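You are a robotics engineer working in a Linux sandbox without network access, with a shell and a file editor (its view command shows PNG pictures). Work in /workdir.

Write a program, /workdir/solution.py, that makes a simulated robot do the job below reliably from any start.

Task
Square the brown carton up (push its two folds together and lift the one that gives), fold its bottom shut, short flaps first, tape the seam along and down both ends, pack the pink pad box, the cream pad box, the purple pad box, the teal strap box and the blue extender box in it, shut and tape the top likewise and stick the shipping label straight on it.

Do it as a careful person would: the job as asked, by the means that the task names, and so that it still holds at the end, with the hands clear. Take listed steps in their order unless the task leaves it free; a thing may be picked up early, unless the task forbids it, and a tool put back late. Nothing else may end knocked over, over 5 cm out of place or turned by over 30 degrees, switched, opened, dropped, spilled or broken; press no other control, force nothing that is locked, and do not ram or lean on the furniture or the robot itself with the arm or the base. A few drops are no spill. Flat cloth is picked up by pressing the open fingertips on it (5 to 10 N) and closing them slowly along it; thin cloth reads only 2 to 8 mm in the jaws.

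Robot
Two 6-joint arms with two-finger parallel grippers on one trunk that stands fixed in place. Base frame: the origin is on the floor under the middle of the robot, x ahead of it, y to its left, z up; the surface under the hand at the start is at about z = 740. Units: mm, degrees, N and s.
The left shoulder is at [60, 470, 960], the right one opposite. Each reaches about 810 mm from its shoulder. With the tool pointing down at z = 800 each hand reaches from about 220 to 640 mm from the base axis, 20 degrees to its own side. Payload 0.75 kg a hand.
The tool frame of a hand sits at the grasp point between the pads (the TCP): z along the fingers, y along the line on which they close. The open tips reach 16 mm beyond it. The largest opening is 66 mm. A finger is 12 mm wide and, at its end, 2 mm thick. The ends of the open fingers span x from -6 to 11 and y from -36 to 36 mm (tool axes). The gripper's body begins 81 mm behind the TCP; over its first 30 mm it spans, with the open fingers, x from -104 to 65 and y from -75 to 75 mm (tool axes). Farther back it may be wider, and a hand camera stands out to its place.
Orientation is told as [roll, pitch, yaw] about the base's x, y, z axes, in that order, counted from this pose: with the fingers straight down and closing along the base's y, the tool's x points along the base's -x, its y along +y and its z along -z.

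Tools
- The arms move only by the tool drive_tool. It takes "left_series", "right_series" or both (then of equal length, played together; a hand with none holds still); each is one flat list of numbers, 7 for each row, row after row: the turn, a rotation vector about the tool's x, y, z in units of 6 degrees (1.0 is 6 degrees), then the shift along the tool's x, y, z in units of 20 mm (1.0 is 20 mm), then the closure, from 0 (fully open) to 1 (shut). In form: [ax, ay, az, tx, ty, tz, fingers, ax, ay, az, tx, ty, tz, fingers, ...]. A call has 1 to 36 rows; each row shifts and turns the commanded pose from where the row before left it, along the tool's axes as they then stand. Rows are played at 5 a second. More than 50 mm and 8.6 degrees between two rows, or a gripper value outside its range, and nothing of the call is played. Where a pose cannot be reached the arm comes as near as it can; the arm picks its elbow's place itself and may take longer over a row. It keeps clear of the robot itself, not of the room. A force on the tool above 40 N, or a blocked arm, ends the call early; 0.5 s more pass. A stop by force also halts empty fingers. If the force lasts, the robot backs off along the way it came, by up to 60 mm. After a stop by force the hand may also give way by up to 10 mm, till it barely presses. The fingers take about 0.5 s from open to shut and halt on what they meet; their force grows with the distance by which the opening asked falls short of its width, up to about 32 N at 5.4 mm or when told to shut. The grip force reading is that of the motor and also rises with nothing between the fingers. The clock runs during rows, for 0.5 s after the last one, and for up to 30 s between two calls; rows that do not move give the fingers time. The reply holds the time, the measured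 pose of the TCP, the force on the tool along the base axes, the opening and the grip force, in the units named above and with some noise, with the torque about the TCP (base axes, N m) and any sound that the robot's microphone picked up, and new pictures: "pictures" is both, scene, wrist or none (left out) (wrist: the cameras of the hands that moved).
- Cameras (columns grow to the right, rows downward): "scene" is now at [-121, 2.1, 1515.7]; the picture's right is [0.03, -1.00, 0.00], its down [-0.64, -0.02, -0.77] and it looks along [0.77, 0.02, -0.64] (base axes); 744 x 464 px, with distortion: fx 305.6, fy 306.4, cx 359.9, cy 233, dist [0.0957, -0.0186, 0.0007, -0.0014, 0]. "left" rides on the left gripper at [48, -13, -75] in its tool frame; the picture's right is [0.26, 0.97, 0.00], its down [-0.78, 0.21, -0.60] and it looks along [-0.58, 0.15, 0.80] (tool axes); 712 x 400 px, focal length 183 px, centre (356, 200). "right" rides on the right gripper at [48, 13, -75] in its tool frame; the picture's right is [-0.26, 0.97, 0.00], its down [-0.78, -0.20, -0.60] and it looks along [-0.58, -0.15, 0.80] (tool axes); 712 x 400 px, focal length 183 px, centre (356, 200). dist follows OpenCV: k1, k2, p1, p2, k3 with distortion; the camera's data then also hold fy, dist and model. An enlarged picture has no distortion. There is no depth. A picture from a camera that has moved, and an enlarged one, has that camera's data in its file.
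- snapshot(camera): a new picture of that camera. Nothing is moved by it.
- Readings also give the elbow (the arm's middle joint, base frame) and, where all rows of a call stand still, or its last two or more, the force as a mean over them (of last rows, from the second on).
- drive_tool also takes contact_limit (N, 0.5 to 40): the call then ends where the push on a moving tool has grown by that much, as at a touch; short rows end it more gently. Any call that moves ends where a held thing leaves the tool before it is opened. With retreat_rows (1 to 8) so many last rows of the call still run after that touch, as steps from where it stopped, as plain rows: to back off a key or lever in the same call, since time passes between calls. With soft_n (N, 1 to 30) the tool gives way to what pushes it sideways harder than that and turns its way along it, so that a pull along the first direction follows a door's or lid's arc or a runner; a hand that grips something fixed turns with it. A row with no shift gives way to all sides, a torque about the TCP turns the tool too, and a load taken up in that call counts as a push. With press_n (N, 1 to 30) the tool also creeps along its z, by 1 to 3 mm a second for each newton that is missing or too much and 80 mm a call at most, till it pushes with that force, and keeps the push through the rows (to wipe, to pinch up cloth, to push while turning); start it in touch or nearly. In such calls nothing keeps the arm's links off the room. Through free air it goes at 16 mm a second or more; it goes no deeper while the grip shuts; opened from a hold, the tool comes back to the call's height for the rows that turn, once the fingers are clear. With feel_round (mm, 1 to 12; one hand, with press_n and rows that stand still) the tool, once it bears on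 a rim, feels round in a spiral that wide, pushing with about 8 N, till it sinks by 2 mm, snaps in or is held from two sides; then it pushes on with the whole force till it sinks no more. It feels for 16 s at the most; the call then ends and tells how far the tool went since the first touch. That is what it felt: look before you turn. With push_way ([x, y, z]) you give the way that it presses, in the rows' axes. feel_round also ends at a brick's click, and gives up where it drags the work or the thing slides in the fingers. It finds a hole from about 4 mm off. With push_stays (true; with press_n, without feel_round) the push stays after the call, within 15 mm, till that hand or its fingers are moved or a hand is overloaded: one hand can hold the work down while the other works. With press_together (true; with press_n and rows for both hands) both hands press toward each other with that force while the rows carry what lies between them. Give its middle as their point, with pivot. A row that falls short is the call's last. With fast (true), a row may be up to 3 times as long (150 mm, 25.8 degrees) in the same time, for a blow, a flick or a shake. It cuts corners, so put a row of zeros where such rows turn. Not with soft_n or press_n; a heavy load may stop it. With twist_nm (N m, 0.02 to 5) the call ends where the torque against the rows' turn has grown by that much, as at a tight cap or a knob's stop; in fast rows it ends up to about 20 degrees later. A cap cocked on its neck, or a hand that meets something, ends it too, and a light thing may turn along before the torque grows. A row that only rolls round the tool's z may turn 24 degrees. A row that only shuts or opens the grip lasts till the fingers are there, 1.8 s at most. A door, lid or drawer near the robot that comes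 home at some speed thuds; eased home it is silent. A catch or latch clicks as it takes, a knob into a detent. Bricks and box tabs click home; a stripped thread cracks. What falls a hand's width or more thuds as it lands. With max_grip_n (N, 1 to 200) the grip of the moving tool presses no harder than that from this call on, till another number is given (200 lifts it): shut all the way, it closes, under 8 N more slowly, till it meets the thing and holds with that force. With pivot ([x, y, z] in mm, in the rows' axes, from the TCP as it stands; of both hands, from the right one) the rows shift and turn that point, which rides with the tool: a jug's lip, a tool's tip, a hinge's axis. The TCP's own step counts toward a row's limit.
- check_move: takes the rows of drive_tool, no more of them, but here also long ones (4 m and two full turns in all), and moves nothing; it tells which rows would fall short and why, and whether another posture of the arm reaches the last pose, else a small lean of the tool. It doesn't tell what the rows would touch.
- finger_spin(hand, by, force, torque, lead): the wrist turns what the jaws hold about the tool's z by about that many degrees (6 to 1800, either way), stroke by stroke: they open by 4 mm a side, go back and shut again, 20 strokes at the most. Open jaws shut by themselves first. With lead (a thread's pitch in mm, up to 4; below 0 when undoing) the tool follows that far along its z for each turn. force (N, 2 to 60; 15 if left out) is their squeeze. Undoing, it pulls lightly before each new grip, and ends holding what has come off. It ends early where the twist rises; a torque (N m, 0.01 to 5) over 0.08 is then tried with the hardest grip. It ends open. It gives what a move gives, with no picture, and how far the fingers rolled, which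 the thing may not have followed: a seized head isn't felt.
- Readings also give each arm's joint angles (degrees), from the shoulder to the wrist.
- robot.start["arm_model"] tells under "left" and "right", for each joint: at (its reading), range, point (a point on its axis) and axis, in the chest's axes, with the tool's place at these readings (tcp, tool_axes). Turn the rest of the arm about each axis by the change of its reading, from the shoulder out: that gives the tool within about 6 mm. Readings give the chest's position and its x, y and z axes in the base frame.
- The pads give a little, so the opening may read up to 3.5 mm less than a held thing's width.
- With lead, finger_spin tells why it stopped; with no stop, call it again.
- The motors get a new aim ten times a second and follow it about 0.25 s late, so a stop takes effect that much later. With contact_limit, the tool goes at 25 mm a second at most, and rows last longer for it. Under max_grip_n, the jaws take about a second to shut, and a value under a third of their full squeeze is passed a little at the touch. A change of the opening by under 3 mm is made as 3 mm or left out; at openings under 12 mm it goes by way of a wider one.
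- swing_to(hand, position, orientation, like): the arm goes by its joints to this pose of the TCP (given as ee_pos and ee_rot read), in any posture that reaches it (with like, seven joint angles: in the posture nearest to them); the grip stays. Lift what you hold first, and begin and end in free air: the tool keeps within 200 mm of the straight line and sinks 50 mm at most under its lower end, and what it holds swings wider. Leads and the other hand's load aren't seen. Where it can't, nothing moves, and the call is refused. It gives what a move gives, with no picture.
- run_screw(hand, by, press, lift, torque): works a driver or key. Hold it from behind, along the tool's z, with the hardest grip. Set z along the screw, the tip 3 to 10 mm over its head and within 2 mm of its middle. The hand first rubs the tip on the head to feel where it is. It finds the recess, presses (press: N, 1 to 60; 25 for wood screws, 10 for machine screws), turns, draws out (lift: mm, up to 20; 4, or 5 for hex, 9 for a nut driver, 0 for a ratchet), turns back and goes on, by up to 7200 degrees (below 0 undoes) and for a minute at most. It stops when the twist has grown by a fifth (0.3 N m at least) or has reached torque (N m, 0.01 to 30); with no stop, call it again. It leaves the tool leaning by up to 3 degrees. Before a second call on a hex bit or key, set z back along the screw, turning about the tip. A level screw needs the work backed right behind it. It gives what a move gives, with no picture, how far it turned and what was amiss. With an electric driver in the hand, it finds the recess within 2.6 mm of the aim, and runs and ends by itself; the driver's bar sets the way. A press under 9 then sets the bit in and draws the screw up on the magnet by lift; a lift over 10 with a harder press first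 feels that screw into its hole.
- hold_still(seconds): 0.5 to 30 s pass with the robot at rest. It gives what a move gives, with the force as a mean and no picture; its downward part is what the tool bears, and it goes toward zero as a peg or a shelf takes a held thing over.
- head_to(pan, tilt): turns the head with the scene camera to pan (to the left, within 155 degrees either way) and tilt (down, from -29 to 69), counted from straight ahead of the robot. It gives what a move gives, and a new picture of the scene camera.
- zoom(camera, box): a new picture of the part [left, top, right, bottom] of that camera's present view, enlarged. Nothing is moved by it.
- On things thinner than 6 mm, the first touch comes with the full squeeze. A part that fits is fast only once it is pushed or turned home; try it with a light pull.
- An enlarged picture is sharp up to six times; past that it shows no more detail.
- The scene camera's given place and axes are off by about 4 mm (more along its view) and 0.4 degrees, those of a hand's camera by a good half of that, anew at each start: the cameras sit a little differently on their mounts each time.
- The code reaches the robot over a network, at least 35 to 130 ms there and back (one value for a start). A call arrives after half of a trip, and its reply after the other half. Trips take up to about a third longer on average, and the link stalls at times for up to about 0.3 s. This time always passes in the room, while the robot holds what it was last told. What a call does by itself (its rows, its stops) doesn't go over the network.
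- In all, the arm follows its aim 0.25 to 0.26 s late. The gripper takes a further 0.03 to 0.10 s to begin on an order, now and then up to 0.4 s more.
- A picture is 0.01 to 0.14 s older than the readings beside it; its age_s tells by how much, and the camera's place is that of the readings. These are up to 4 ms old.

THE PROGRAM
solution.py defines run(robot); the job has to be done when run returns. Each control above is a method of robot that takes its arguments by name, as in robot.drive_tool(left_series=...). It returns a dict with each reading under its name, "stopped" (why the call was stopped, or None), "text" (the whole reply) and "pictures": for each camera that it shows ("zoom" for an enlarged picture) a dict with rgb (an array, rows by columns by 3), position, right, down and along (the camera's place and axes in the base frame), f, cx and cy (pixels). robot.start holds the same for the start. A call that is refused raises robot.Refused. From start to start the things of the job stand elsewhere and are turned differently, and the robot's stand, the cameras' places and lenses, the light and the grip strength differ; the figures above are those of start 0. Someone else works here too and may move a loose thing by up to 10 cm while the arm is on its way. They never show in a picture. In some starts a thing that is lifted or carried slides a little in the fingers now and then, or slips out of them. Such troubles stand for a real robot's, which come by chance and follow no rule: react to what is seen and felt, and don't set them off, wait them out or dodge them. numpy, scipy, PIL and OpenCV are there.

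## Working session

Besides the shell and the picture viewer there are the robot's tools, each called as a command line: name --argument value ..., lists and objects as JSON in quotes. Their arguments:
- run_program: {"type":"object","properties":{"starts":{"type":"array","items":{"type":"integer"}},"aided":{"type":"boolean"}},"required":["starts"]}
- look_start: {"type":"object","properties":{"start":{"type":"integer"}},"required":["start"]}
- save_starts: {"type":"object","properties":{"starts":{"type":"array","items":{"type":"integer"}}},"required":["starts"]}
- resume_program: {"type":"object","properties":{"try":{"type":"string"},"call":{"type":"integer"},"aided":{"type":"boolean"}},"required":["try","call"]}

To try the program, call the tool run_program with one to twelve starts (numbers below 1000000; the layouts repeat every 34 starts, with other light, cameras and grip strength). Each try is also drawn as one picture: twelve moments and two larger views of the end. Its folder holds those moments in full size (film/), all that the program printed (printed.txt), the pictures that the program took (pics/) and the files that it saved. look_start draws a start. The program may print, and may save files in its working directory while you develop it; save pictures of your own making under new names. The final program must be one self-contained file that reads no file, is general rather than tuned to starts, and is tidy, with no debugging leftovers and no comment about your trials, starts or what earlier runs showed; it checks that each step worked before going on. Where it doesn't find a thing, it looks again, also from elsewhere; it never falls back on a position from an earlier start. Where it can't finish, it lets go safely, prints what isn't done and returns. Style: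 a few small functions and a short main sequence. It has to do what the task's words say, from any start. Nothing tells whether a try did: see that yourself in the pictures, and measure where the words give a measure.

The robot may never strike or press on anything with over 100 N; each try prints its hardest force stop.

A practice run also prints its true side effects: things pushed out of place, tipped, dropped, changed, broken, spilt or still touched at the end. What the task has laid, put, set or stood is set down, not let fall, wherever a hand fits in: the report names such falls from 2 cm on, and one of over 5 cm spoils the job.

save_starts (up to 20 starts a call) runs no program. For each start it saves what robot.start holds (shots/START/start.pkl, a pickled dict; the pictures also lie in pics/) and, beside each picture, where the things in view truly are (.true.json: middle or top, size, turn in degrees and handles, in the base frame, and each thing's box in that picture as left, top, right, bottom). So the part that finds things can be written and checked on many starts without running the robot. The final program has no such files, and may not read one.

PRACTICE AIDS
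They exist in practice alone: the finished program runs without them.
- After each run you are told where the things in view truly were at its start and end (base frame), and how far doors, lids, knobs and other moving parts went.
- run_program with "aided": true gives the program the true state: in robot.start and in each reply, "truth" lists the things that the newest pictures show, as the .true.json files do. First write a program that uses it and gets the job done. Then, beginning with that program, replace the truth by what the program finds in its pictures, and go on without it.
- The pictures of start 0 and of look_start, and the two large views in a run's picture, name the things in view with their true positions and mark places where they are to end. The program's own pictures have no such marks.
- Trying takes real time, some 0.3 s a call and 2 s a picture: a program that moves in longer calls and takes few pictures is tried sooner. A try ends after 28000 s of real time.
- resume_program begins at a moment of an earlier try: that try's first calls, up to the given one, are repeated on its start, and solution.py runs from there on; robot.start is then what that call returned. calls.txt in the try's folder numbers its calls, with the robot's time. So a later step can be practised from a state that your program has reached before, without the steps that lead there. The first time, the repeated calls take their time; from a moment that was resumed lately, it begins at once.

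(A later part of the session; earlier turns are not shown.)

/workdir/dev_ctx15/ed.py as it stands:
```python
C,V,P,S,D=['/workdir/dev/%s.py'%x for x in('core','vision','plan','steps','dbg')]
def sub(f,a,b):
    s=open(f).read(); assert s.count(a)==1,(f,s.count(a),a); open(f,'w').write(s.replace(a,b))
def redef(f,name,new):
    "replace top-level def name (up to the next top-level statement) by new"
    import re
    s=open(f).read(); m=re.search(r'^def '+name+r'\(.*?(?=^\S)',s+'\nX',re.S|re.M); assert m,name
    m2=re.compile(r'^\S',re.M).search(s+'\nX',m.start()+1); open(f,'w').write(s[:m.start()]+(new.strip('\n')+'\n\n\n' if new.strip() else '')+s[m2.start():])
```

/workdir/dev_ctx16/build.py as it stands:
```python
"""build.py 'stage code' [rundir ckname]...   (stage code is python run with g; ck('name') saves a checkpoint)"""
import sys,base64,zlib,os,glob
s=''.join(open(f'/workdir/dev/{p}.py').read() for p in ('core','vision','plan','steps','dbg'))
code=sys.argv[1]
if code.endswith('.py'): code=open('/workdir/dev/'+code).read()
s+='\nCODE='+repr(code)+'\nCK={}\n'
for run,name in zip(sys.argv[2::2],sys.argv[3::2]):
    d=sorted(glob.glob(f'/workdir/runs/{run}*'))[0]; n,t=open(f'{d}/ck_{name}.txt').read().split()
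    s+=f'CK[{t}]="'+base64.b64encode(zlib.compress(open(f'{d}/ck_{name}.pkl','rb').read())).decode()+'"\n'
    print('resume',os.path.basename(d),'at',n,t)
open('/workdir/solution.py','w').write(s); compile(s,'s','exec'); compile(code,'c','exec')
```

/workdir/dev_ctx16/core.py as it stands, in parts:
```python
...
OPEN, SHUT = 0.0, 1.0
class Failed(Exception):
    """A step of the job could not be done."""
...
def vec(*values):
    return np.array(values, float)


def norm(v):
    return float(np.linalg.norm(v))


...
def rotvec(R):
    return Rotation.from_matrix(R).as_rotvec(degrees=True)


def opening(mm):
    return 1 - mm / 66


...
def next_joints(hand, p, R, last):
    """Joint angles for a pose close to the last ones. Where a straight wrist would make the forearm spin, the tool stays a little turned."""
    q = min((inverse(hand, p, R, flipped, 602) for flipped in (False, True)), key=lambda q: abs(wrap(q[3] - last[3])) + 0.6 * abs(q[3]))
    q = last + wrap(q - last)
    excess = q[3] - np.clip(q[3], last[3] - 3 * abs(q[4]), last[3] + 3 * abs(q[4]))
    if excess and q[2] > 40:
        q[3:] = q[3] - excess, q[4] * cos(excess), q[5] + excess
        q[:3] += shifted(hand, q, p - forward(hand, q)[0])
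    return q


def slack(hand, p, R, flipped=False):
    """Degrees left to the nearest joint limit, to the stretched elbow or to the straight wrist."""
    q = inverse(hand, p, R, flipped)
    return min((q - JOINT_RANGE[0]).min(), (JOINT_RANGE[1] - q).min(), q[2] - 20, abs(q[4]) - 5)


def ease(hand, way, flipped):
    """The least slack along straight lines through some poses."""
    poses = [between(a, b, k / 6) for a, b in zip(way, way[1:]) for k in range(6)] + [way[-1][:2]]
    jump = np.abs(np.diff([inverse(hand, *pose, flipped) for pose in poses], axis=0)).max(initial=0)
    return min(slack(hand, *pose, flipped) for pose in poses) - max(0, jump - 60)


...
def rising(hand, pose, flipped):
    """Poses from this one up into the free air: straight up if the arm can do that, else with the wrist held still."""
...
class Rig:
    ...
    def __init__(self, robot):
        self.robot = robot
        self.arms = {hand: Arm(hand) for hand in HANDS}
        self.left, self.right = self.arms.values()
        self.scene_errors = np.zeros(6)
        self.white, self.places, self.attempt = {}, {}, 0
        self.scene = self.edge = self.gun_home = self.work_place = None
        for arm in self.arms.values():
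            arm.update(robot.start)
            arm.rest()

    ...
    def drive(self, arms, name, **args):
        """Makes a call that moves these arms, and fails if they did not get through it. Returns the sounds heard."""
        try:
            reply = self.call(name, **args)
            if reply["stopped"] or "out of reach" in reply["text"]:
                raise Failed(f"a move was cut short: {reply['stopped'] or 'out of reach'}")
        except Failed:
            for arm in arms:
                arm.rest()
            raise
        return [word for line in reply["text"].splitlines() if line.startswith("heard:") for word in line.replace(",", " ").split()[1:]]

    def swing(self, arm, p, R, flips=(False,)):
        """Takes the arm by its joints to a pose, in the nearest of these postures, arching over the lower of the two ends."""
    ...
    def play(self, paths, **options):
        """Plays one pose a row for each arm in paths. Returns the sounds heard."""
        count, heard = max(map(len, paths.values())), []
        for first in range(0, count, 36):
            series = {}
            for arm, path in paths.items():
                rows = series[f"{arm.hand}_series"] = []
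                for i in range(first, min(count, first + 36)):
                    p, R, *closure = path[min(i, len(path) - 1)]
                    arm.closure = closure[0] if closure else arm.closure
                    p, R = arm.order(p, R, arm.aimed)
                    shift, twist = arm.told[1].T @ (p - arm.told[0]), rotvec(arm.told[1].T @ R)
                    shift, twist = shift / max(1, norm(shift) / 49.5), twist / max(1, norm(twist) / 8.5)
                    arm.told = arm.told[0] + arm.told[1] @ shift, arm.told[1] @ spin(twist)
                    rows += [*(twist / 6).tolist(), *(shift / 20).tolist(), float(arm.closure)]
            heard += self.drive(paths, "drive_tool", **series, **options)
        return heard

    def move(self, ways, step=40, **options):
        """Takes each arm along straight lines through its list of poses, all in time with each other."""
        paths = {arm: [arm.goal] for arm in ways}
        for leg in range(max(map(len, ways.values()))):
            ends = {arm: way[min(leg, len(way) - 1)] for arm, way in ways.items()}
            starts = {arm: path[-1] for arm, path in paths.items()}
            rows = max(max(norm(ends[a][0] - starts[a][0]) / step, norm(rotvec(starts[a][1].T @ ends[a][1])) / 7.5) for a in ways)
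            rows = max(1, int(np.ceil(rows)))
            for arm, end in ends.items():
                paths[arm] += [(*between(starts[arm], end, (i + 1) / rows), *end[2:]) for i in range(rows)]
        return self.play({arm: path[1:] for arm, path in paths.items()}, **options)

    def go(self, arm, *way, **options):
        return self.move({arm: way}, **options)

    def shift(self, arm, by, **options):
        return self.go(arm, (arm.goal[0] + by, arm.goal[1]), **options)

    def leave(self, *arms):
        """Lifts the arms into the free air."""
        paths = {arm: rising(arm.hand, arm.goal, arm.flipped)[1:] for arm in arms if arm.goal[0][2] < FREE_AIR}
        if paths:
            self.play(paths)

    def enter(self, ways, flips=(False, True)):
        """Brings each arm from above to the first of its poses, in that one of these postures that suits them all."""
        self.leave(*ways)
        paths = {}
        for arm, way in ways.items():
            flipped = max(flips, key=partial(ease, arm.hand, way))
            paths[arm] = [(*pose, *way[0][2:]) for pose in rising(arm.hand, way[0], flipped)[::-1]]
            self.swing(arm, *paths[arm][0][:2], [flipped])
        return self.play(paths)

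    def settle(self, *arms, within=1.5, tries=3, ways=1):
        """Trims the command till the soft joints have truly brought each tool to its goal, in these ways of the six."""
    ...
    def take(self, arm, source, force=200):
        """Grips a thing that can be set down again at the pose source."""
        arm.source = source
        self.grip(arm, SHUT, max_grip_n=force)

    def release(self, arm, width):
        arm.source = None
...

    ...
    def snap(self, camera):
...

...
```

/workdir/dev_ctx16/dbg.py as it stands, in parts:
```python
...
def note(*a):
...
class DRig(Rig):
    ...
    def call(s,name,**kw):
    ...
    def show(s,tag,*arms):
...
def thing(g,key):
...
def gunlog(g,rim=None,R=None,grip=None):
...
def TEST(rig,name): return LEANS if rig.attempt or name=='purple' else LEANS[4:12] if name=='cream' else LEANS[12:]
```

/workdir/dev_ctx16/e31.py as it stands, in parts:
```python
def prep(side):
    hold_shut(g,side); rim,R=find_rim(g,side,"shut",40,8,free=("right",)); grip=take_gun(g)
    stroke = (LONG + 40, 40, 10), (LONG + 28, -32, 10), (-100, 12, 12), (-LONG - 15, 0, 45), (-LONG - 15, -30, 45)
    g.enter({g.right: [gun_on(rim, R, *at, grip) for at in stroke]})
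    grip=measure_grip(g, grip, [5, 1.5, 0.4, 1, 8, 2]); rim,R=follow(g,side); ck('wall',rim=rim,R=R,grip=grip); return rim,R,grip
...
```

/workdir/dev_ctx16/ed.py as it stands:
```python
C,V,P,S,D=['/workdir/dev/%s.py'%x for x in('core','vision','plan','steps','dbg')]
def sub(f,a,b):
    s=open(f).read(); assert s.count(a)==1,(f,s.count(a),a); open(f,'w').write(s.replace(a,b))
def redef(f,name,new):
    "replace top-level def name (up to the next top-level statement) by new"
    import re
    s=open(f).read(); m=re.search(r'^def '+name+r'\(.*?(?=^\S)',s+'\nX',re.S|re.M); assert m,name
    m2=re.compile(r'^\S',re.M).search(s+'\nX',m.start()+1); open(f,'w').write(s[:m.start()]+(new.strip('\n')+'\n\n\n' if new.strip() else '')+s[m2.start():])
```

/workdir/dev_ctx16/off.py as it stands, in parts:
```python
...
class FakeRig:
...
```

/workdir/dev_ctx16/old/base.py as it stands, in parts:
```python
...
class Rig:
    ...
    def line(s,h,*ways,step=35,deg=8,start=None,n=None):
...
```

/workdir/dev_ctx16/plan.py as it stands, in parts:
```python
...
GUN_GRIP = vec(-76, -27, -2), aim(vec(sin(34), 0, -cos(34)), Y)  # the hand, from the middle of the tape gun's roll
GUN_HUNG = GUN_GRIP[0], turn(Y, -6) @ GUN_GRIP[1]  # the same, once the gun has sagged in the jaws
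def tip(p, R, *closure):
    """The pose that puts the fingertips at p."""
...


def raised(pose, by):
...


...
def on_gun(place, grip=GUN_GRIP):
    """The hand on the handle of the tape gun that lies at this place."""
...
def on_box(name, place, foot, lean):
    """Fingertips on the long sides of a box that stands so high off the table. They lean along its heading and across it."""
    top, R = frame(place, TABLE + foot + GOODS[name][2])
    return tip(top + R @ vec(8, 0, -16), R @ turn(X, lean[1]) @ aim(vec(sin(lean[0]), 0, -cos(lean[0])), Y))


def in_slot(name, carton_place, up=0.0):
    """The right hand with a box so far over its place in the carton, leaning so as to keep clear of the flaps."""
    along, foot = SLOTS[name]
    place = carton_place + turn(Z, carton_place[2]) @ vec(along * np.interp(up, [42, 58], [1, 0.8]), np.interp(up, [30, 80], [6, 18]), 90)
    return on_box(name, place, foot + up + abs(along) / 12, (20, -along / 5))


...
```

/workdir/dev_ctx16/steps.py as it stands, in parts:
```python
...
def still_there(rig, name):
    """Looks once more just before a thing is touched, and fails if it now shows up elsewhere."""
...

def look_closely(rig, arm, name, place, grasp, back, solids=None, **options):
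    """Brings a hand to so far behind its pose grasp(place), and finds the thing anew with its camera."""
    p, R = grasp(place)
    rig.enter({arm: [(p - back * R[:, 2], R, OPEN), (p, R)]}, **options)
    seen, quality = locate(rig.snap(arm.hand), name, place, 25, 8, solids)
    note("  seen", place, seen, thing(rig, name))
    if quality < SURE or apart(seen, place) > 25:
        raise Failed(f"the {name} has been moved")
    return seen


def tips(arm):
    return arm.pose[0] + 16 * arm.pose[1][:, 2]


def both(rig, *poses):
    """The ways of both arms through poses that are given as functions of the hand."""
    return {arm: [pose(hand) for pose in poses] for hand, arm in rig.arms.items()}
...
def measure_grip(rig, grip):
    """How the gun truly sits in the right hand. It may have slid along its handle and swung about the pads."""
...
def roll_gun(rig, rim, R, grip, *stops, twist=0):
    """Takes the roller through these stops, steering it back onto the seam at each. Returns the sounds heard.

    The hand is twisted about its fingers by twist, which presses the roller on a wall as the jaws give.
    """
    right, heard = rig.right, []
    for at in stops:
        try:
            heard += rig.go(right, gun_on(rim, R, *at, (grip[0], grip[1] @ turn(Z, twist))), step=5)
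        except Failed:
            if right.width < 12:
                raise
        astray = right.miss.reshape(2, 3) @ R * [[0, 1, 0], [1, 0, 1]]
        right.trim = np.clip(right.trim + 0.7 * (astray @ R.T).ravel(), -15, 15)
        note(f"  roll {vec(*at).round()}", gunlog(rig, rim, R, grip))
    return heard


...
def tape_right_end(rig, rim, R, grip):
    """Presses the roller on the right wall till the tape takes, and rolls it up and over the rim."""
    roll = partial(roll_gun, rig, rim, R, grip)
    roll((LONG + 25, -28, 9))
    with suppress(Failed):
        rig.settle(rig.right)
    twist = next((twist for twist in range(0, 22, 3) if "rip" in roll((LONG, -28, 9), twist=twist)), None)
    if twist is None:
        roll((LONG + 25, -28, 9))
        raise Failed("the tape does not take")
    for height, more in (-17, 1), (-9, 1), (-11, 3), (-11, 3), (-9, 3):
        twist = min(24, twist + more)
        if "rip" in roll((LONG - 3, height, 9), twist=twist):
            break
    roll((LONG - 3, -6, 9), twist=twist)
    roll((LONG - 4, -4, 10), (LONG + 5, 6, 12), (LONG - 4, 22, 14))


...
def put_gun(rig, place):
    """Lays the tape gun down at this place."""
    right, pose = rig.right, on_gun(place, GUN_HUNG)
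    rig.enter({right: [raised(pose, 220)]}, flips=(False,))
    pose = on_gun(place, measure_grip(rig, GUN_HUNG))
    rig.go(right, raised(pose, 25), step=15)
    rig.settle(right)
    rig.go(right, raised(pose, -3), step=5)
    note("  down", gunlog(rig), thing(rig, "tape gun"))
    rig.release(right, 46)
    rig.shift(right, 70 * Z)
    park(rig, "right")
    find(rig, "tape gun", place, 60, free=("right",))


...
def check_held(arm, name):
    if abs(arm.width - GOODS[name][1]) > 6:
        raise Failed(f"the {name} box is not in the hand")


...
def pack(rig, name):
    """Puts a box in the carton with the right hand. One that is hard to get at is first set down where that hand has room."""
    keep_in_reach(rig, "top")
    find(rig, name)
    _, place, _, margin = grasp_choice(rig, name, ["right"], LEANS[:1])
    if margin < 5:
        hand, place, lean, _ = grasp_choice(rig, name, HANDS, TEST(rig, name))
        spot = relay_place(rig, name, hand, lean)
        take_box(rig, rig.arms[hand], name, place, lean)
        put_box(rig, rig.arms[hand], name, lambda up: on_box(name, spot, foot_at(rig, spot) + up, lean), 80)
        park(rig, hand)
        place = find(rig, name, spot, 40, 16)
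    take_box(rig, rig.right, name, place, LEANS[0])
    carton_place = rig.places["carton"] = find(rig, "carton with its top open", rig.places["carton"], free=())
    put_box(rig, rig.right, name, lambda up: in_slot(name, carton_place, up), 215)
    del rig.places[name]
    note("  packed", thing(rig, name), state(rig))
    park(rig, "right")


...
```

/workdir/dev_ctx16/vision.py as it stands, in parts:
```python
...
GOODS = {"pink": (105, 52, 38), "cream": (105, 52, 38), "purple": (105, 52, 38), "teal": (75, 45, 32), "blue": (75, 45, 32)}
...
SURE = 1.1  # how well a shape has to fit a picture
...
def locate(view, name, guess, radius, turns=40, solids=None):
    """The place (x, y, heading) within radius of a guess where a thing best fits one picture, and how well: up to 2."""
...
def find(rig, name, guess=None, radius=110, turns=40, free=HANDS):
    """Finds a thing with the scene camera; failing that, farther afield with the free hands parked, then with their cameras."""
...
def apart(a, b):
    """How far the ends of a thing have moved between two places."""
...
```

```bash
cd /workdir && grep -n "heard\|return self.play\|return self.move\|return self.go" dev/*.py | grep -v "^dev/\(e[0-9]\|core\|steps\)" | head; cat > /tmp/ed1.py <<'EOF'
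exec(open('dev/ed.py').read())
sub(C," + 0.6 * abs(q[3]))",")")
sub(C,"""        self.white, self.places, self.attempt = {}, {}, 0""","""        self.white, self.places, self.heard, self.attempt = {}, {}, [], 0""")
sub(C,'''and fails if they did not get through it. Returns the sounds heard."""
        try:
            reply = self.call(name, **args)
''','''notes the sounds heard, and fails if they did not get through it."""
        try:
            reply = self.call(name, **args)
            self.heard += [word for line in reply["text"].splitlines() if line.startswith("heard:") for word in line.replace(",", " ").split()]
''')
sub(C,'''        return [word for line in reply["text"].splitlines() if line.startswith("heard:") for word in line.replace(",", " ").split()[1:]]
''','')
sub(C,'''for each arm in paths. Returns the sounds heard."""
        count, heard = max(map(len, paths.values())), []''','''for each arm in paths."""
        count = max(map(len, paths.values()))''')
sub(C,'''            heard += self.drive(paths, "drive_tool", **series, **options)
        return heard
''','''            self.drive(paths, "drive_tool", **series, **options)
''')
sub(C,"return self.play({arm: path[1:] for","self.play({arm: path[1:] for")
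sub(C,"return self.move({arm: way}, **options)","self.move({arm: way}, **options)")
sub(C,"return self.go(arm, (arm.goal[0] + by","self.go(arm, (arm.goal[0] + by")
sub(C,"        return self.play(paths)\n","        self.play(paths)\n")
sub(S,"    right, heard = rig.right, []\n","    right, rig.heard = rig.right, []\n")
sub(S,"            heard += rig.go(right, gun_on","            rig.go(right, gun_on")
sub(S,"    return heard\n","    return rig.heard\n")
redef(S,'look_closely','''
def look_closely(rig, arm, name, place, grasp, back, solids=None, **options):
    """Brings a hand to so far behind its pose grasp(place), and finds the thing anew with its camera.

    That camera may be dazzled, so from the second attempt on the scene camera's view will do.
    """
    p, R = grasp(place)
    rig.enter({arm: [(p - back * R[:, 2], R, OPEN), (p, R)]}, **options)
    seen, quality = locate(rig.snap(arm.hand), name, place, 25, 8, solids)
    note("  seen", place, seen, thing(rig, name))
    if quality < SURE and rig.attempt:
        still_there(rig, name)
        return place
    if quality < SURE or apart(seen, place) > 25:
        raise Failed(f"the {name} is not seen in its place")
    return seen
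''')
redef(S,'take_gun','''
def over_gun(rig, pose, *closure):
    """Brings the right hand to just over a pose at the tape gun. Returns where that is.

    Where the wrist would come nearly straight on the way down, it is bent over first and then held still.
    """
    right, over = rig.right, raised(pose, 36)
    if ease("right", [right.goal, pose], right.flipped) > 8:
        rig.go(right, (*raised(pose, 70), *closure), over, step=15)
    else:
        over = rising("right", pose, True)[1]
        rig.enter({right: [(*over, *closure)]}, flips=(True,))
    rig.settle(right)
    return over


def take_gun(rig):
    """Picks up the tape gun by its handle. Returns how it sits in the hand."""
    right = rig.right
    place = look_closely(rig, right, "tape gun", find(rig, "tape gun", free=("right",)), on_gun, 170, flips=(False,))
    pose = on_gun(place)
    over = over_gun(rig, pose, opening(46))
    rig.show("  over gun", right)
    rig.go(right, pose, step=8)
    rig.settle(right)
    note("  at gun", gunlog(rig))
    rig.take(right, on_gun(place, GUN_HUNG))
    rig.gun_home = place if rig.gun_home is None else rig.gun_home
    rig.go(right, over, step=5)
    rig.leave(right)
    rig.swing(right, *raised(pose, 260), (False, True))
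    return measure_grip(rig, GUN_GRIP)
''')
sub(S,'''    rig.go(right, raised(pose, 25), step=15)
    rig.settle(right)
    rig.go(right, raised(pose, -3), step=5)''','''    over = over_gun(rig, pose)
    rig.go(right, raised(pose, -3), step=5)''')
sub(S,'''    rig.release(right, 46)
    rig.shift(right, 70 * Z)
''','''    rig.release(right, 46)
    rig.go(right, over, step=12)
''')
sub(S,"    if abs(arm.width - GOODS[name][1]) > 6:","    if not -6 < arm.width - GOODS[name][1] < 10:")
sub(P,"return tip(top + R @ vec(8, 0, -16), R","return tip(top + R @ vec(8, 0, -16 - abs(lean[1]) / 6), R")
sub(P,"abs(along) / 12,","abs(along) / 8.6,")
sub(S,"TEST(rig, name)","LEANS")
sub(S,"(-17, 1), (-9, 1), (-11, 3), (-11, 3), (-9, 3):","(-17, 1), (-9, 1), (-6, 1), (-10, 3), (-5, 2):")
EOF
python3 /tmp/ed1.py && grep -n "^GOODS\|^BOARD\|^SURE\|^GUN_LEVEL" dev/vision.py && python3 dev/build.py "job(g)" && grep -n "TEST" dev/dbg.py | head -3
```

```text
dev/le.py:7:        if 'heard:' in l: rip='R'*('rip' in l)+'S'*('snap' in l)
dev/rend.py:9:                if 'heard' in x: rip=x.count('rip')*'r'+x.count('snap')*'S'
131:GOODS = {"pink": (105, 52, 38), "cream": (105, 52, 38), "purple": (105, 52, 38), "teal": (75, 45, 32), "blue": (75, 45, 32)}
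132:BOARD, LABEL = (350, 170, 8), (114, 76, 1)
133:GUN_LEVEL, LABEL_LEVEL = 29.0, 74.0  # above the table
203:SURE = 1.1  # how well a shape has to fit a picture
99:def TEST(rig,name): return LEANS if rig.attempt or name=='purple' else LEANS[4:12] if name=='cream' else LEANS[12:]
```

```bash
cd /workdir && cat > dev/g5.py <<'EOF'
exec(open('/workdir/dev/off.py').read())
note=lambda *a:None
for n in range(34):
    g=FakeRig(n); pl=g.places['tape gun']; out=[]
    for grip in GUN_GRIP,GUN_HUNG:
        pose=on_gun(pl,grip)
        if ease('right',[raised(pose,220),pose],False)>8: out.append('direct'); continue
        over=rising('right',pose,True)[1]; path=rising('right',over,True)
        out.append(f"over d {(over[0]-pose[0]).round()} rot {norm(rotvec(over[1]@pose[1].T)):.1f} n {len(path)} top {path[-1][0].round()} slack {min(slack('right',*p,True) for p in path):.0f}")
    if n%3==0 or n in(17,22,23,25,28): print(n,' | '.join(out))
EOF
python3 dev/g5.py
```

```text
0 over d [-2. -0. 31.] rot 3.6 n 11 top [ 408. -455. 1116.] slack 12 | over d [ 0.  0. 35.] rot 0.0 n 10 top [ 431. -452. 1117.] slack 8
3 over d [-3.  1. 31.] rot 3.1 n 11 top [ 435. -522. 1115.] slack 9 | direct
6 over d [-2.  0. 31.] rot 4.0 n 11 top [ 392. -479. 1116.] slack 15 | over d [-2.  0. 31.] rot 3.9 n 11 top [ 392. -479. 1116.] slack 19
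9 over d [-3.  0. 31.] rot 3.0 n 11 top [ 442. -461. 1115.] slack 6 | over d [-3.  0. 31.] rot 3.0 n 11 top [ 442. -461. 1115.] slack 15
12 over d [-2.  0. 31.] rot 3.8 n 11 top [ 398. -512. 1116.] slack 13 | over d [-2.  0. 31.] rot 3.7 n 11 top [ 398. -512. 1116.] slack 21
15 direct | direct
17 over d [-1. -0. 30.] rot 4.1 n 11 top [ 381. -437. 1113.] slack 16 | over d [-1. -0. 31.] rot 4.0 n 11 top [ 381. -437. 1115.] slack 15
18 direct | over d [ 0.  0. 35.] rot 0.0 n 10 top [ 393. -518. 1117.] slack 14
21 direct | direct
22 over d [-2. -0. 31.] rot 3.8 n 11 top [ 398. -453. 1116.] slack 13 | over d [-2. -0. 31.] rot 3.8 n 11 top [ 398. -453. 1116.] slack 20
23 over d [-3. -0. 31.] rot 3.4 n 11 top [ 419. -451. 1115.] slack 8 | over d [-3. -0. 31.] rot 3.4 n 11 top [ 419. -451. 1115.] slack 19
24 over d [-1. -0. 30.] rot 4.1 n 11 top [ 375. -407. 1112.] slack 17 | over d [-1. -0. 31.] rot 4.0 n 11 top [ 375. -407. 1114.] slack 15
25 over d [-1. -0. 30.] rot 4.1 n 11 top [ 374. -416. 1110.] slack 16 | over d [-1. -0. 30.] rot 4.1 n 11 top [ 374. -416. 1113.] slack 14
27 over d [-4.  1. 31.] rot 2.9 n 11 top [ 435. -582. 1114.] slack 7 | direct
28 over d [-2. -1. 31.] rot 3.9 n 11 top [ 386. -382. 1116.] slack 13 | over d [-2. -1. 31.] rot 3.8 n 11 top [ 386. -382. 1116.] slack 20
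30 over d [-2.  0. 31.] rot 3.9 n 11 top [ 396. -495. 1116.] slack 14 | over d [-2.  0. 31.] rot 3.8 n 11 top [ 396. -494. 1116.] slack 20
33 direct | direct
```

run_program --starts '[119,124,125,126,127,130,115,118,122,111,129,136]' --aided true

```text
start 119: the program ran to its end; ended at 1305 s after 907 calls; force stops 0; side effects: none; picture: runs/106_start119/film.png
truly, at the start (base frame, mm): brown carton middle [405.0, -45.0, 742.0], turned -77.0 degrees; pink pad box middle [483.0, 304.0, 767.0], turned 18.0 degrees; brown carton inside top [361.0, -55.0, 828.0], turned -77.0 degrees; cream pad box middle [344.0, 264.0, 767.0], turned 13.0 degrees; purple pad box middle [550.0, 233.0, 767.0], turned 16.0 degrees; teal strap box middle [432.0, 199.0, 764.0], turned 19.0 degrees; blue extender box middle [325.0, 169.0, 764.0], turned 12.0 degrees; shipping label middle [697.0, -250.0, 815.0], turned -93.0 degrees; goods board middle [428.0, 243.0, 744.0], turned -74.0 degrees; brown carton left bottom flap middle [309.0, -30.0, 749.0], turned to 0.0 degrees (shut 90.0, open 0.0); brown carton front bottom flap middle [313.0, -65.0, 742.0], turned to 0.0 degrees (shut 90.0, open 0.0); brown carton left wall middle [397.0, -11.0, 749.0], turned to 2.0 degrees (shut 90.0, open 0.0); brown carton back bottom flap middle [350.0, -231.0, 752.0], turned to 0.0 degrees (shut 90.0, open 0.0); brown carton left top flap middle [485.0, 9.0, 749.0], turned to 0.0 degrees (shut 90.0, open 0.0); brown carton back wall middle [442.0, -211.0, 752.0], turned to 178.0 degrees (shut 90.0, open 0.0); brown carton front top flap middle [496.0, -24.0, 742.0], turned to 0.0 degrees (shut 90.0, open 0.0)
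truly, at the end (base frame, mm): brown carton middle [477.0, -179.0, 792.0], turned -75.0 degrees; shipping label middle [351.0, -208.0, 845.0], turned 14.0 degrees; brown carton back top flap middle [349.0, -208.0, 843.0], turned to 90.0 degrees (shut 90.0, open 0.0); brown carton right top flap middle [414.0, -275.0, 839.0], turned to 89.9 degrees (shut 90.0, open 0.0); brown carton back wall middle [308.0, -219.0, 792.0], turned to 88.0 degrees (shut 90.0, open 0.0); brown carton right wall middle [424.0, -317.0, 792.0], turned to 92.0 degrees (shut 90.0, open 0.0); brown carton front top flap middle [435.0, -191.0, 843.0], turned to 90.1 degrees (shut 90.0, open 0.0); red tape gun middle [426.0, -416.0, 769.0], turned 7.0 degrees; brown carton left top flap middle [370.0, -124.0, 839.0], turned to 89.9 degrees (shut 90.0, open 0.0); goods board middle [428.0, 243.0, 744.0], turned -74.0 degrees
truly, parts that move: brown carton left bottom flap turns from 90 (shut) to 0 (open) degrees: 0 at the start, 0 to 98.2 on the way, 89.7 at the end; brown carton front bottom flap turns from 90 (shut) to 0 (open) degrees: 0 at the start, 0 to 90.3 on the way, 90 at the end; brown carton left wall turns from 90 (shut) to 0 (open) degrees: 2 at the start, 2 to 135 on the way, 92 at the end; brown carton back bottom flap turns from 90 (shut) to 0 (open) degrees: 0 at the start, 0 to 90.3 on the way, 90 at the end; brown carton left top flap turns from 90 (shut) to 0 (open) degrees: 0 at the start, -1.8 to 96.7 on the way, 89.9 at the end; brown carton back wall turns from 90 (shut) to 0 (open) degrees: 178 at the start, 45 to 178 on the way, 88 at the end; brown carton front top flap turns from 90 (shut) to 0 (open) degrees: 0 at the start, 0 to 90.3 on the way, 90.1 at the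 end; brown carton right bottom flap turns from 90 (shut) to 0 (open) degrees: -0 at the start, -0 to 100.7 on the way, 89.7 at the end
pack: a move was cut short: stopped in row 6 (left hand): the held thing left the tool; the commanded pose is now the measured one
close: a move was cut short: stopped in row 4 (right hand): the held thing left the tool; the commanded pose is now the measured one

start 124: the program ran to its end; ended at 1498 s after 1007 calls; force stops 0; side effects: none; picture: runs/106_start124/film.png
truly, at the start (base frame, mm): brown carton middle [454.0, -33.0, 742.0], turned -76.0 degrees; pink pad box middle [515.0, 273.0, 767.0], turned 2.0 degrees; brown carton inside top [411.0, -43.0, 828.0], turned -76.0 degrees; cream pad box middle [370.0, 273.0, 767.0], turned -3.0 degrees; purple pad box middle [560.0, 187.0, 767.0], turned 0.0 degrees; teal strap box middle [437.0, 187.0, 764.0], turned 3.0 degrees; blue extender box middle [325.0, 187.0, 764.0], turned -4.0 degrees; shipping label middle [718.0, -292.0, 815.0], turned -82.0 degrees; brown carton back bottom flap middle [403.0, -220.0, 752.0], turned to 0.0 degrees (shut 90.0, open 0.0); brown carton front bottom flap middle [363.0, -55.0, 742.0], turned to 0.0 degrees (shut 90.0, open 0.0); brown carton back wall middle [494.0, -198.0, 752.0], turned to 178.0 degrees (shut 90.0, open 0.0); brown carton left bottom flap middle [359.0, -20.0, 749.0], turned to 0.0 degrees (shut 90.0, open 0.0); brown carton left wall middle [446.0, 1.0, 749.0], turned to 2.0 degrees (shut 90.0, open 0.0); brown carton back top flap middle [586.0, -176.0, 752.0], turned to 0.0 degrees (shut 90.0, open 0.0); brown carton front top flap middle [546.0, -11.0, 742.0], turned to 0.0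 degrees (shut 90.0, open 0.0); brown carton left top flap middle [534.0, 23.0, 749.0], turned to 0.0 degrees (shut 90.0, open 0.0)
truly, at the end (base frame, mm): brown carton middle [478.0, -200.0, 792.0], turned -67.0 degrees; shipping label middle [357.0, -247.0, 845.0], turned 22.0 degrees; brown carton back top flap middle [357.0, -248.0, 843.0], turned to 90.1 degrees (shut 90.0, open 0.0); brown carton right top flap middle [429.0, -304.0, 839.0], turned to 89.9 degrees (shut 90.0, open 0.0); brown carton back wall middle [317.0, -264.0, 792.0], turned to 89.1 degrees (shut 90.0, open 0.0); brown carton left top flap middle [366.0, -160.0, 839.0], turned to 89.9 degrees (shut 90.0, open 0.0); brown carton front top flap middle [438.0, -216.0, 843.0], turned to 90.2 degrees (shut 90.0, open 0.0); brown carton right wall middle [444.0, -344.0, 792.0], turned to 90.9 degrees (shut 90.0, open 0.0); red tape gun middle [450.0, -434.0, 769.0], turned 4.0 degrees; brown carton left wall middle [350.0, -120.0, 792.0], turned to 90.9 degrees (shut 90.0, open 0.0)
truly, parts that move: brown carton back bottom flap turns from 90 (shut) to 0 (open) degrees: 0 at the start, -0.2 to 90.3 on the way, 90 at the end; brown carton front bottom flap turns from 90 (shut) to 0 (open) degrees: 0 at the start, 0 to 90.3 on the way, 90 at the end; brown carton back wall turns from 90 (shut) to 0 (open) degrees: 178 at the start, 45 to 178 on the way, 89.1 at the end; brown carton left bottom flap turns from 90 (shut) to 0 (open) degrees: 0 at the start, 0 to 108.3 on the way, 89.7 at the end; brown carton left wall turns from 90 (shut) to 0 (open) degrees: 2 at the start, 2 to 135 on the way, 90.9 at the end; brown carton back top flap turns from 90 (shut) to 0 (open) degrees: 0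 at the start, -2 to 90.3 on the way, 90.1 at the end; brown carton front top flap turns from 90 (shut) to 0 (open) degrees: 0 at the start, -1.9 to 90.3 on the way, 90.2 at the end; brown carton left top flap turns from 90 (shut) to 0 (open) degrees: 0 at the start, -0.5 to 95.7 on the way, 89.9 at the end
close: the tape does not stick all along

start 125: the program ran to its end; ended at 1244 s after 885 calls; force stops 0; side effects: none; picture: runs/106_start125/film.png
truly, at the start (base frame, mm): brown carton middle [471.0, -50.0, 742.0], turned -110.0 degrees; pink pad box middle [617.0, 241.0, 767.0], turned 1.0 degrees; brown carton inside top [429.0, -36.0, 828.0], turned -110.0 degrees; cream pad box middle [472.0, 244.0, 767.0], turned -4.0 degrees; purple pad box middle [660.0, 154.0, 767.0], turned -1.0 degrees; teal strap box middle [537.0, 156.0, 764.0], turned 2.0 degrees; blue extender box middle [425.0, 159.0, 764.0], turned -5.0 degrees; shipping label middle [727.0, -264.0, 815.0], turned -102.0 degrees; goods board middle [546.0, 199.0, 744.0], turned -91.0 degrees; brown carton back bottom flap middle [325.0, -179.0, 752.0], turned to 0.0 degrees (shut 90.0, open 0.0); brown carton left bottom flap middle [398.0, 13.0, 749.0], turned to 0.0 degrees (shut 90.0, open 0.0); brown carton front bottom flap middle [382.0, -19.0, 742.0], turned to 0.0 degrees (shut 90.0, open 0.0); brown carton back wall middle [414.0, -211.0, 752.0], turned to 178.0 degrees (shut 90.0, open 0.0); brown carton left wall middle [482.0, -17.0, 749.0], turned to 2.0 degrees (shut 90.0, open 0.0); brown carton back top flap middle [502.0, -242.0, 752.0], turned to 0.0 degrees (shut 90.0, open 0.0); brown carton left top flap middle [567.0, -47.0, 749.0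], turned to 0.0 degrees (shut 90.0, open 0.0)
truly, at the end (base frame, mm): brown carton middle [482.0, -180.0, 792.0], turned -73.0 degrees; shipping label middle [355.0, -210.0, 845.0], turned 16.0 degrees; brown carton back top flap middle [355.0, -212.0, 843.0], turned to 90.0 degrees (shut 90.0, open 0.0); brown carton right top flap middle [421.0, -277.0, 839.0], turned to 89.9 degrees (shut 90.0, open 0.0); brown carton back wall middle [313.0, -224.0, 792.0], turned to 88.0 degrees (shut 90.0, open 0.0); brown carton right wall middle [432.0, -319.0, 792.0], turned to 92.0 degrees (shut 90.0, open 0.0); brown carton front top flap middle [440.0, -193.0, 843.0], turned to 90.1 degrees (shut 90.0, open 0.0); brown carton left top flap middle [374.0, -127.0, 839.0], turned to 89.8 degrees (shut 90.0, open 0.0); red tape gun middle [490.0, -433.0, 769.0], turned 3.0 degrees
truly, parts that move: brown carton back bottom flap turns from 90 (shut) to 0 (open) degrees: 0 at the start, 0 to 90.3 on the way, 90 at the end; brown carton left bottom flap turns from 90 (shut) to 0 (open) degrees: 0 at the start, 0 to 92.5 on the way, 89.7 at the end; brown carton front bottom flap turns from 90 (shut) to 0 (open) degrees: 0 at the start, 0 to 90.3 on the way, 90 at the end; brown carton back wall turns from 90 (shut) to 0 (open) degrees: 178 at the start, 45 to 178 on the way, 88 at the end; brown carton left wall turns from 90 (shut) to 0 (open) degrees: 2 at the start, 2 to 135 on the way, 92 at the end; brown carton back top flap turns from 90 (shut) to 0 (open) degrees: 0 at the start, -0.2 to 90.3 on the way, 90 at the end; brown carton left top flap turns from 90 (shut) to 0 (open) degrees: 0 at the start, -0.3 to 93.9 on the way, 89.8 at the end; brown carton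 right bottom flap turns from 90 (shut) to 0 (open) degrees: -0 at the start, -0 to 99.8 on the way, 89.7 at the end

start 126: the program ran to its end; ended at 1212 s after 827 calls; force stops 0; side effects: none; picture: runs/106_start126/film.png
truly, at the start (base frame, mm): brown carton middle [400.0, 4.0, 742.0], turned -87.0 degrees; pink pad box middle [374.0, 282.0, 767.0], turned 173.0 degrees; brown carton inside top [356.0, 1.0, 828.0], turned -87.0 degrees; cream pad box middle [517.0, 259.0, 767.0], turned 168.0 degrees; purple pad box middle [343.0, 374.0, 767.0], turned 171.0 degrees; teal strap box middle [465.0, 354.0, 764.0], turned 174.0 degrees; blue extender box middle [575.0, 336.0, 764.0], turned 167.0 degrees; shipping label middle [644.0, -183.0, 815.0], turned -69.0 degrees; brown carton left bottom flap middle [309.0, 34.0, 749.0], turned to 0.0 degrees (shut 90.0, open 0.0); brown carton front bottom flap middle [307.0, -2.0, 742.0], turned to 0.0 degrees (shut 90.0, open 0.0); brown carton left wall middle [399.0, 39.0, 749.0], turned to 2.0 degrees (shut 90.0, open 0.0); brown carton back bottom flap middle [316.0, -171.0, 752.0], turned to 0.0 degrees (shut 90.0, open 0.0); brown carton left top flap middle [488.0, 44.0, 749.0], turned to 0.0 degrees (shut 90.0, open 0.0); brown carton back wall middle [410.0, -166.0, 752.0], turned to 178.0 degrees (shut 90.0, open 0.0); brown carton front top flap middle [494.0, 9.0, 742.0], turned to 0.0 degrees (shut 90.0, open 0.0); brown carton back top flap middle [503.0, -161.0, 752.0], turned to 0.0 degrees (shut 90.0, open 0.0)
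truly, at the end (base frame, mm): brown carton middle [481.0, -166.0, 792.0], turned -74.0 degrees; shipping label middle [354.0, -199.0, 845.0], turned 16.0 degrees; brown carton back top flap middle [354.0, -197.0, 843.0], turned to 89.9 degrees (shut 90.0, open 0.0); brown carton right top flap middle [421.0, -263.0, 839.0], turned to 89.9 degrees (shut 90.0, open 0.0); brown carton back wall middle [313.0, -209.0, 792.0], turned to 88.0 degrees (shut 90.0, open 0.0); brown carton right wall middle [431.0, -305.0, 792.0], turned to 92.0 degrees (shut 90.0, open 0.0); red tape gun middle [420.0, -388.0, 769.0], turned 6.0 degrees; brown carton front top flap middle [440.0, -178.0, 843.0], turned to 90.1 degrees (shut 90.0, open 0.0); brown carton left top flap middle [374.0, -112.0, 839.0], turned to 89.9 degrees (shut 90.0, open 0.0); goods board middle [450.0, 313.0, 744.0], turned 81.0 degrees
truly, parts that move: brown carton left bottom flap turns from 90 (shut) to 0 (open) degrees: 0 at the start, 0 to 103.4 on the way, 89.7 at the end; brown carton front bottom flap turns from 90 (shut) to 0 (open) degrees: 0 at the start, 0 to 90.3 on the way, 90 at the end; brown carton left wall turns from 90 (shut) to 0 (open) degrees: 2 at the start, 2 to 135 on the way, 92 at the end; brown carton back bottom flap turns from 90 (shut) to 0 (open) degrees: 0 at the start, 0 to 90.3 on the way, 90 at the end; brown carton left top flap turns from 90 (shut) to 0 (open) degrees: 0 at the start, -1.8 to 100.6 on the way, 89.9 at the end; brown carton back wall turns from 90 (shut) to 0 (open) degrees: 178 at the start, 45 to 178 on the way, 88 at the end; brown carton front top flap turns from 90 (shut) to 0 (open) degrees: 0 at the start, 0 to 90.3 on the way, 90.1 at the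 end; brown carton back top flap turns from 90 (shut) to 0 (open) degrees: 0 at the start, -0.5 to 90.3 on the way, 89.9 at the end

start 127: the program ran to its end; ended at 1280 s after 903 calls; force stops 0; side effects: none; picture: runs/106_start127/film.png
truly, at the start (base frame, mm): brown carton middle [406.0, -25.0, 742.0], turned -81.0 degrees; pink pad box middle [515.0, 273.0, 767.0], turned 2.0 degrees; brown carton inside top [362.0, -32.0, 828.0], turned -81.0 degrees; cream pad box middle [370.0, 273.0, 767.0], turned -3.0 degrees; purple pad box middle [560.0, 187.0, 767.0], turned 0.0 degrees; teal strap box middle [437.0, 187.0, 764.0], turned 3.0 degrees; blue extender box middle [325.0, 187.0, 764.0], turned -4.0 degrees; shipping label middle [719.0, -289.0, 815.0], turned -87.0 degrees; brown carton front bottom flap middle [313.0, -40.0, 742.0], turned to 0.0 degrees (shut 90.0, open 0.0); brown carton left bottom flap middle [311.0, -4.0, 749.0], turned to 0.0 degrees (shut 90.0, open 0.0); brown carton left wall middle [400.0, 10.0, 749.0], turned to 2.0 degrees (shut 90.0, open 0.0); brown carton back bottom flap middle [339.0, -208.0, 752.0], turned to 0.0 degrees (shut 90.0, open 0.0); brown carton back wall middle [432.0, -193.0, 752.0], turned to 178.0 degrees (shut 90.0, open 0.0); brown carton left top flap middle [489.0, 24.0, 749.0], turned to 0.0 degrees (shut 90.0, open 0.0); brown carton front top flap middle [498.0, -11.0, 742.0], turned to 0.0 degrees (shut 90.0, open 0.0); goods board middle [445.0, 230.0, 744.0], turned -90.0 degrees
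truly, at the end (base frame, mm): brown carton middle [483.0, -175.0, 792.0], turned -73.0 degrees; shipping label middle [358.0, -207.0, 845.0], turned 16.0 degrees; brown carton back top flap middle [356.0, -206.0, 843.0], turned to 90.0 degrees (shut 90.0, open 0.0); brown carton right top flap middle [423.0, -272.0, 839.0], turned to 89.8 degrees (shut 90.0, open 0.0); brown carton back wall middle [315.0, -219.0, 792.0], turned to 88.0 degrees (shut 90.0, open 0.0); brown carton right wall middle [433.0, -314.0, 792.0], turned to 92.0 degrees (shut 90.0, open 0.0); red tape gun middle [412.0, -401.0, 769.0], turned 8.0 degrees; brown carton front top flap middle [442.0, -187.0, 843.0], turned to 90.1 degrees (shut 90.0, open 0.0); brown carton left top flap middle [375.0, -122.0, 839.0], turned to 89.8 degrees (shut 90.0, open 0.0); goods board middle [445.0, 239.0, 744.0], turned -88.0 degrees
truly, parts that move: brown carton front bottom flap turns from 90 (shut) to 0 (open) degrees: 0 at the start, 0 to 90.3 on the way, 90 at the end; brown carton left bottom flap turns from 90 (shut) to 0 (open) degrees: 0 at the start, 0 to 104.3 on the way, 89.7 at the end; brown carton left wall turns from 90 (shut) to 0 (open) degrees: 2 at the start, 2 to 135 on the way, 92 at the end; brown carton back bottom flap turns from 90 (shut) to 0 (open) degrees: 0 at the start, 0 to 90.3 on the way, 90 at the end; brown carton back wall turns from 90 (shut) to 0 (open) degrees: 178 at the start, 45 to 178 on the way, 88 at the end; brown carton left top flap turns from 90 (shut) to 0 (open) degrees: 0 at the start, -1.1 to 96.5 on the way, 89.8 at the end; brown carton front top flap turns from 90 (shut) to 0 (open) degrees: 0 at the start, 0 to 90.3 on the way, 90.1 at the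 end; brown carton back top flap turns from 90 (shut) to 0 (open) degrees: 0 at the start, -1 to 90.3 on the way, 90 at the end
square_up: the carton has not opened

start 130: the program ran to its end; ended at 1518 s after 1057 calls; force stops 4, the hardest at 40 N; side effects: none; picture: runs/106_start130/film.png
truly, at the start (base frame, mm): brown carton middle [420.0, 35.0, 742.0], turned -90.0 degrees; pink pad box middle [515.0, 373.0, 767.0], turned 2.0 degrees; brown carton inside top [375.0, 35.0, 828.0], turned -90.0 degrees; cream pad box middle [370.0, 373.0, 767.0], turned -3.0 degrees; purple pad box middle [560.0, 287.0, 767.0], turned 0.0 degrees; teal strap box middle [437.0, 287.0, 764.0], turned 3.0 degrees; blue extender box middle [325.0, 287.0, 764.0], turned -4.0 degrees; shipping label middle [654.0, -175.0, 815.0], turned -90.0 degrees; brown carton front bottom flap middle [326.0, 35.0, 742.0], turned to 0.0 degrees (shut 90.0, open 0.0); brown carton left bottom flap middle [330.0, 70.0, 749.0], turned to 0.0 degrees (shut 90.0, open 0.0); goods board middle [445.0, 330.0, 744.0], turned -90.0 degrees; brown carton back bottom flap middle [326.0, -135.0, 752.0], turned to 0.0 degrees (shut 90.0, open 0.0); brown carton left wall middle [420.0, 70.0, 749.0], turned to 2.0 degrees (shut 90.0, open 0.0); brown carton back wall middle [420.0, -135.0, 752.0], turned to 178.0 degrees (shut 90.0, open 0.0); brown carton front top flap middle [514.0, 35.0, 742.0], turned to 0.0 degrees (shut 90.0, open 0.0); brown carton left top flap middle [510.0, 70.0, 749.0], turned to 0.0 degrees (shut 90.0, open 0.0)
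truly, at the end (base frame, mm): brown carton middle [472.0, -137.0, 792.0], turned -69.0 degrees; shipping label middle [351.0, -179.0, 845.0], turned 21.0 degrees; brown carton back top flap middle [348.0, -178.0, 843.0], turned to 90.0 degrees (shut 90.0, open 0.0); brown carton right top flap middle [419.0, -238.0, 839.0], turned to 89.8 degrees (shut 90.0, open 0.0); brown carton back wall middle [308.0, -194.0, 792.0], turned to 88.0 degrees (shut 90.0, open 0.0); brown carton right wall middle [433.0, -279.0, 792.0], turned to 92.0 degrees (shut 90.0, open 0.0); brown carton front top flap middle [432.0, -153.0, 843.0], turned to 90.1 degrees (shut 90.0, open 0.0); red tape gun middle [441.0, -358.0, 769.0], turned 11.0 degrees; brown carton left top flap middle [360.0, -92.0, 839.0], turned to 89.8 degrees (shut 90.0, open 0.0); goods board middle [445.0, 330.0, 744.0], turned -90.0 degrees
truly, parts that move: brown carton front bottom flap turns from 90 (shut) to 0 (open) degrees: 0 at the start, 0 to 90.3 on the way, 90 at the end; brown carton left bottom flap turns from 90 (shut) to 0 (open) degrees: 0 at the start, 0 to 97.1 on the way, 89.7 at the end; brown carton back bottom flap turns from 90 (shut) to 0 (open) degrees: 0 at the start, 0 to 90.3 on the way, 90 at the end; brown carton left wall turns from 90 (shut) to 0 (open) degrees: 2 at the start, 2 to 135 on the way, 92 at the end; brown carton back wall turns from 90 (shut) to 0 (open) degrees: 178 at the start, 45 to 178 on the way, 88 at the end; brown carton front top flap turns from 90 (shut) to 0 (open) degrees: 0 at the start, 0 to 90.3 on the way, 90.1 at the end; brown carton left top flap turns from 90 (shut) to 0 (open) degrees: 0 at the start, -2.6 to 93.7 on the way, 89.8 at the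 end; brown carton back top flap turns from 90 (shut) to 0 (open) degrees: 0 at the start, 0 to 90.3 on the way, 90 at the end
close: the tape does not stick all along

start 115: the program ran to its end; ended at 1242 s after 857 calls; force stops 0; side effects: none; picture: runs/106_start115/film.png
truly, at the start (base frame, mm): brown carton middle [447.0, -87.0, 742.0], turned -93.0 degrees; pink pad box middle [513.0, 284.0, 767.0], turned 6.0 degrees; brown carton inside top [402.0, -84.0, 828.0], turned -93.0 degrees; cream pad box middle [369.0, 275.0, 767.0], turned 1.0 degrees; purple pad box middle [564.0, 202.0, 767.0], turned 4.0 degrees; teal strap box middle [441.0, 193.0, 764.0], turned 7.0 degrees; blue extender box middle [329.0, 186.0, 764.0], turned 0.0 degrees; shipping label middle [686.0, -273.0, 815.0], turned -72.0 degrees; brown carton front bottom flap middle [353.0, -81.0, 742.0], turned to 0.0 degrees (shut 90.0, open 0.0); brown carton left bottom flap middle [359.0, -46.0, 749.0], turned to 0.0 degrees (shut 90.0, open 0.0); brown carton back bottom flap middle [343.0, -251.0, 752.0], turned to 0.0 degrees (shut 90.0, open 0.0); brown carton left wall middle [449.0, -51.0, 749.0], turned to 2.0 degrees (shut 90.0, open 0.0); brown carton back wall middle [437.0, -256.0, 752.0], turned to 178.0 degrees (shut 90.0, open 0.0); goods board middle [446.0, 237.0, 744.0], turned -86.0 degrees; brown carton left top flap middle [538.0, -56.0, 749.0], turned to 0.0 degrees (shut 90.0, open 0.0); brown carton front top flap middle [540.0, -92.0, 742.0], turned to 0.0 degrees (shut 90.0, open 0.0)
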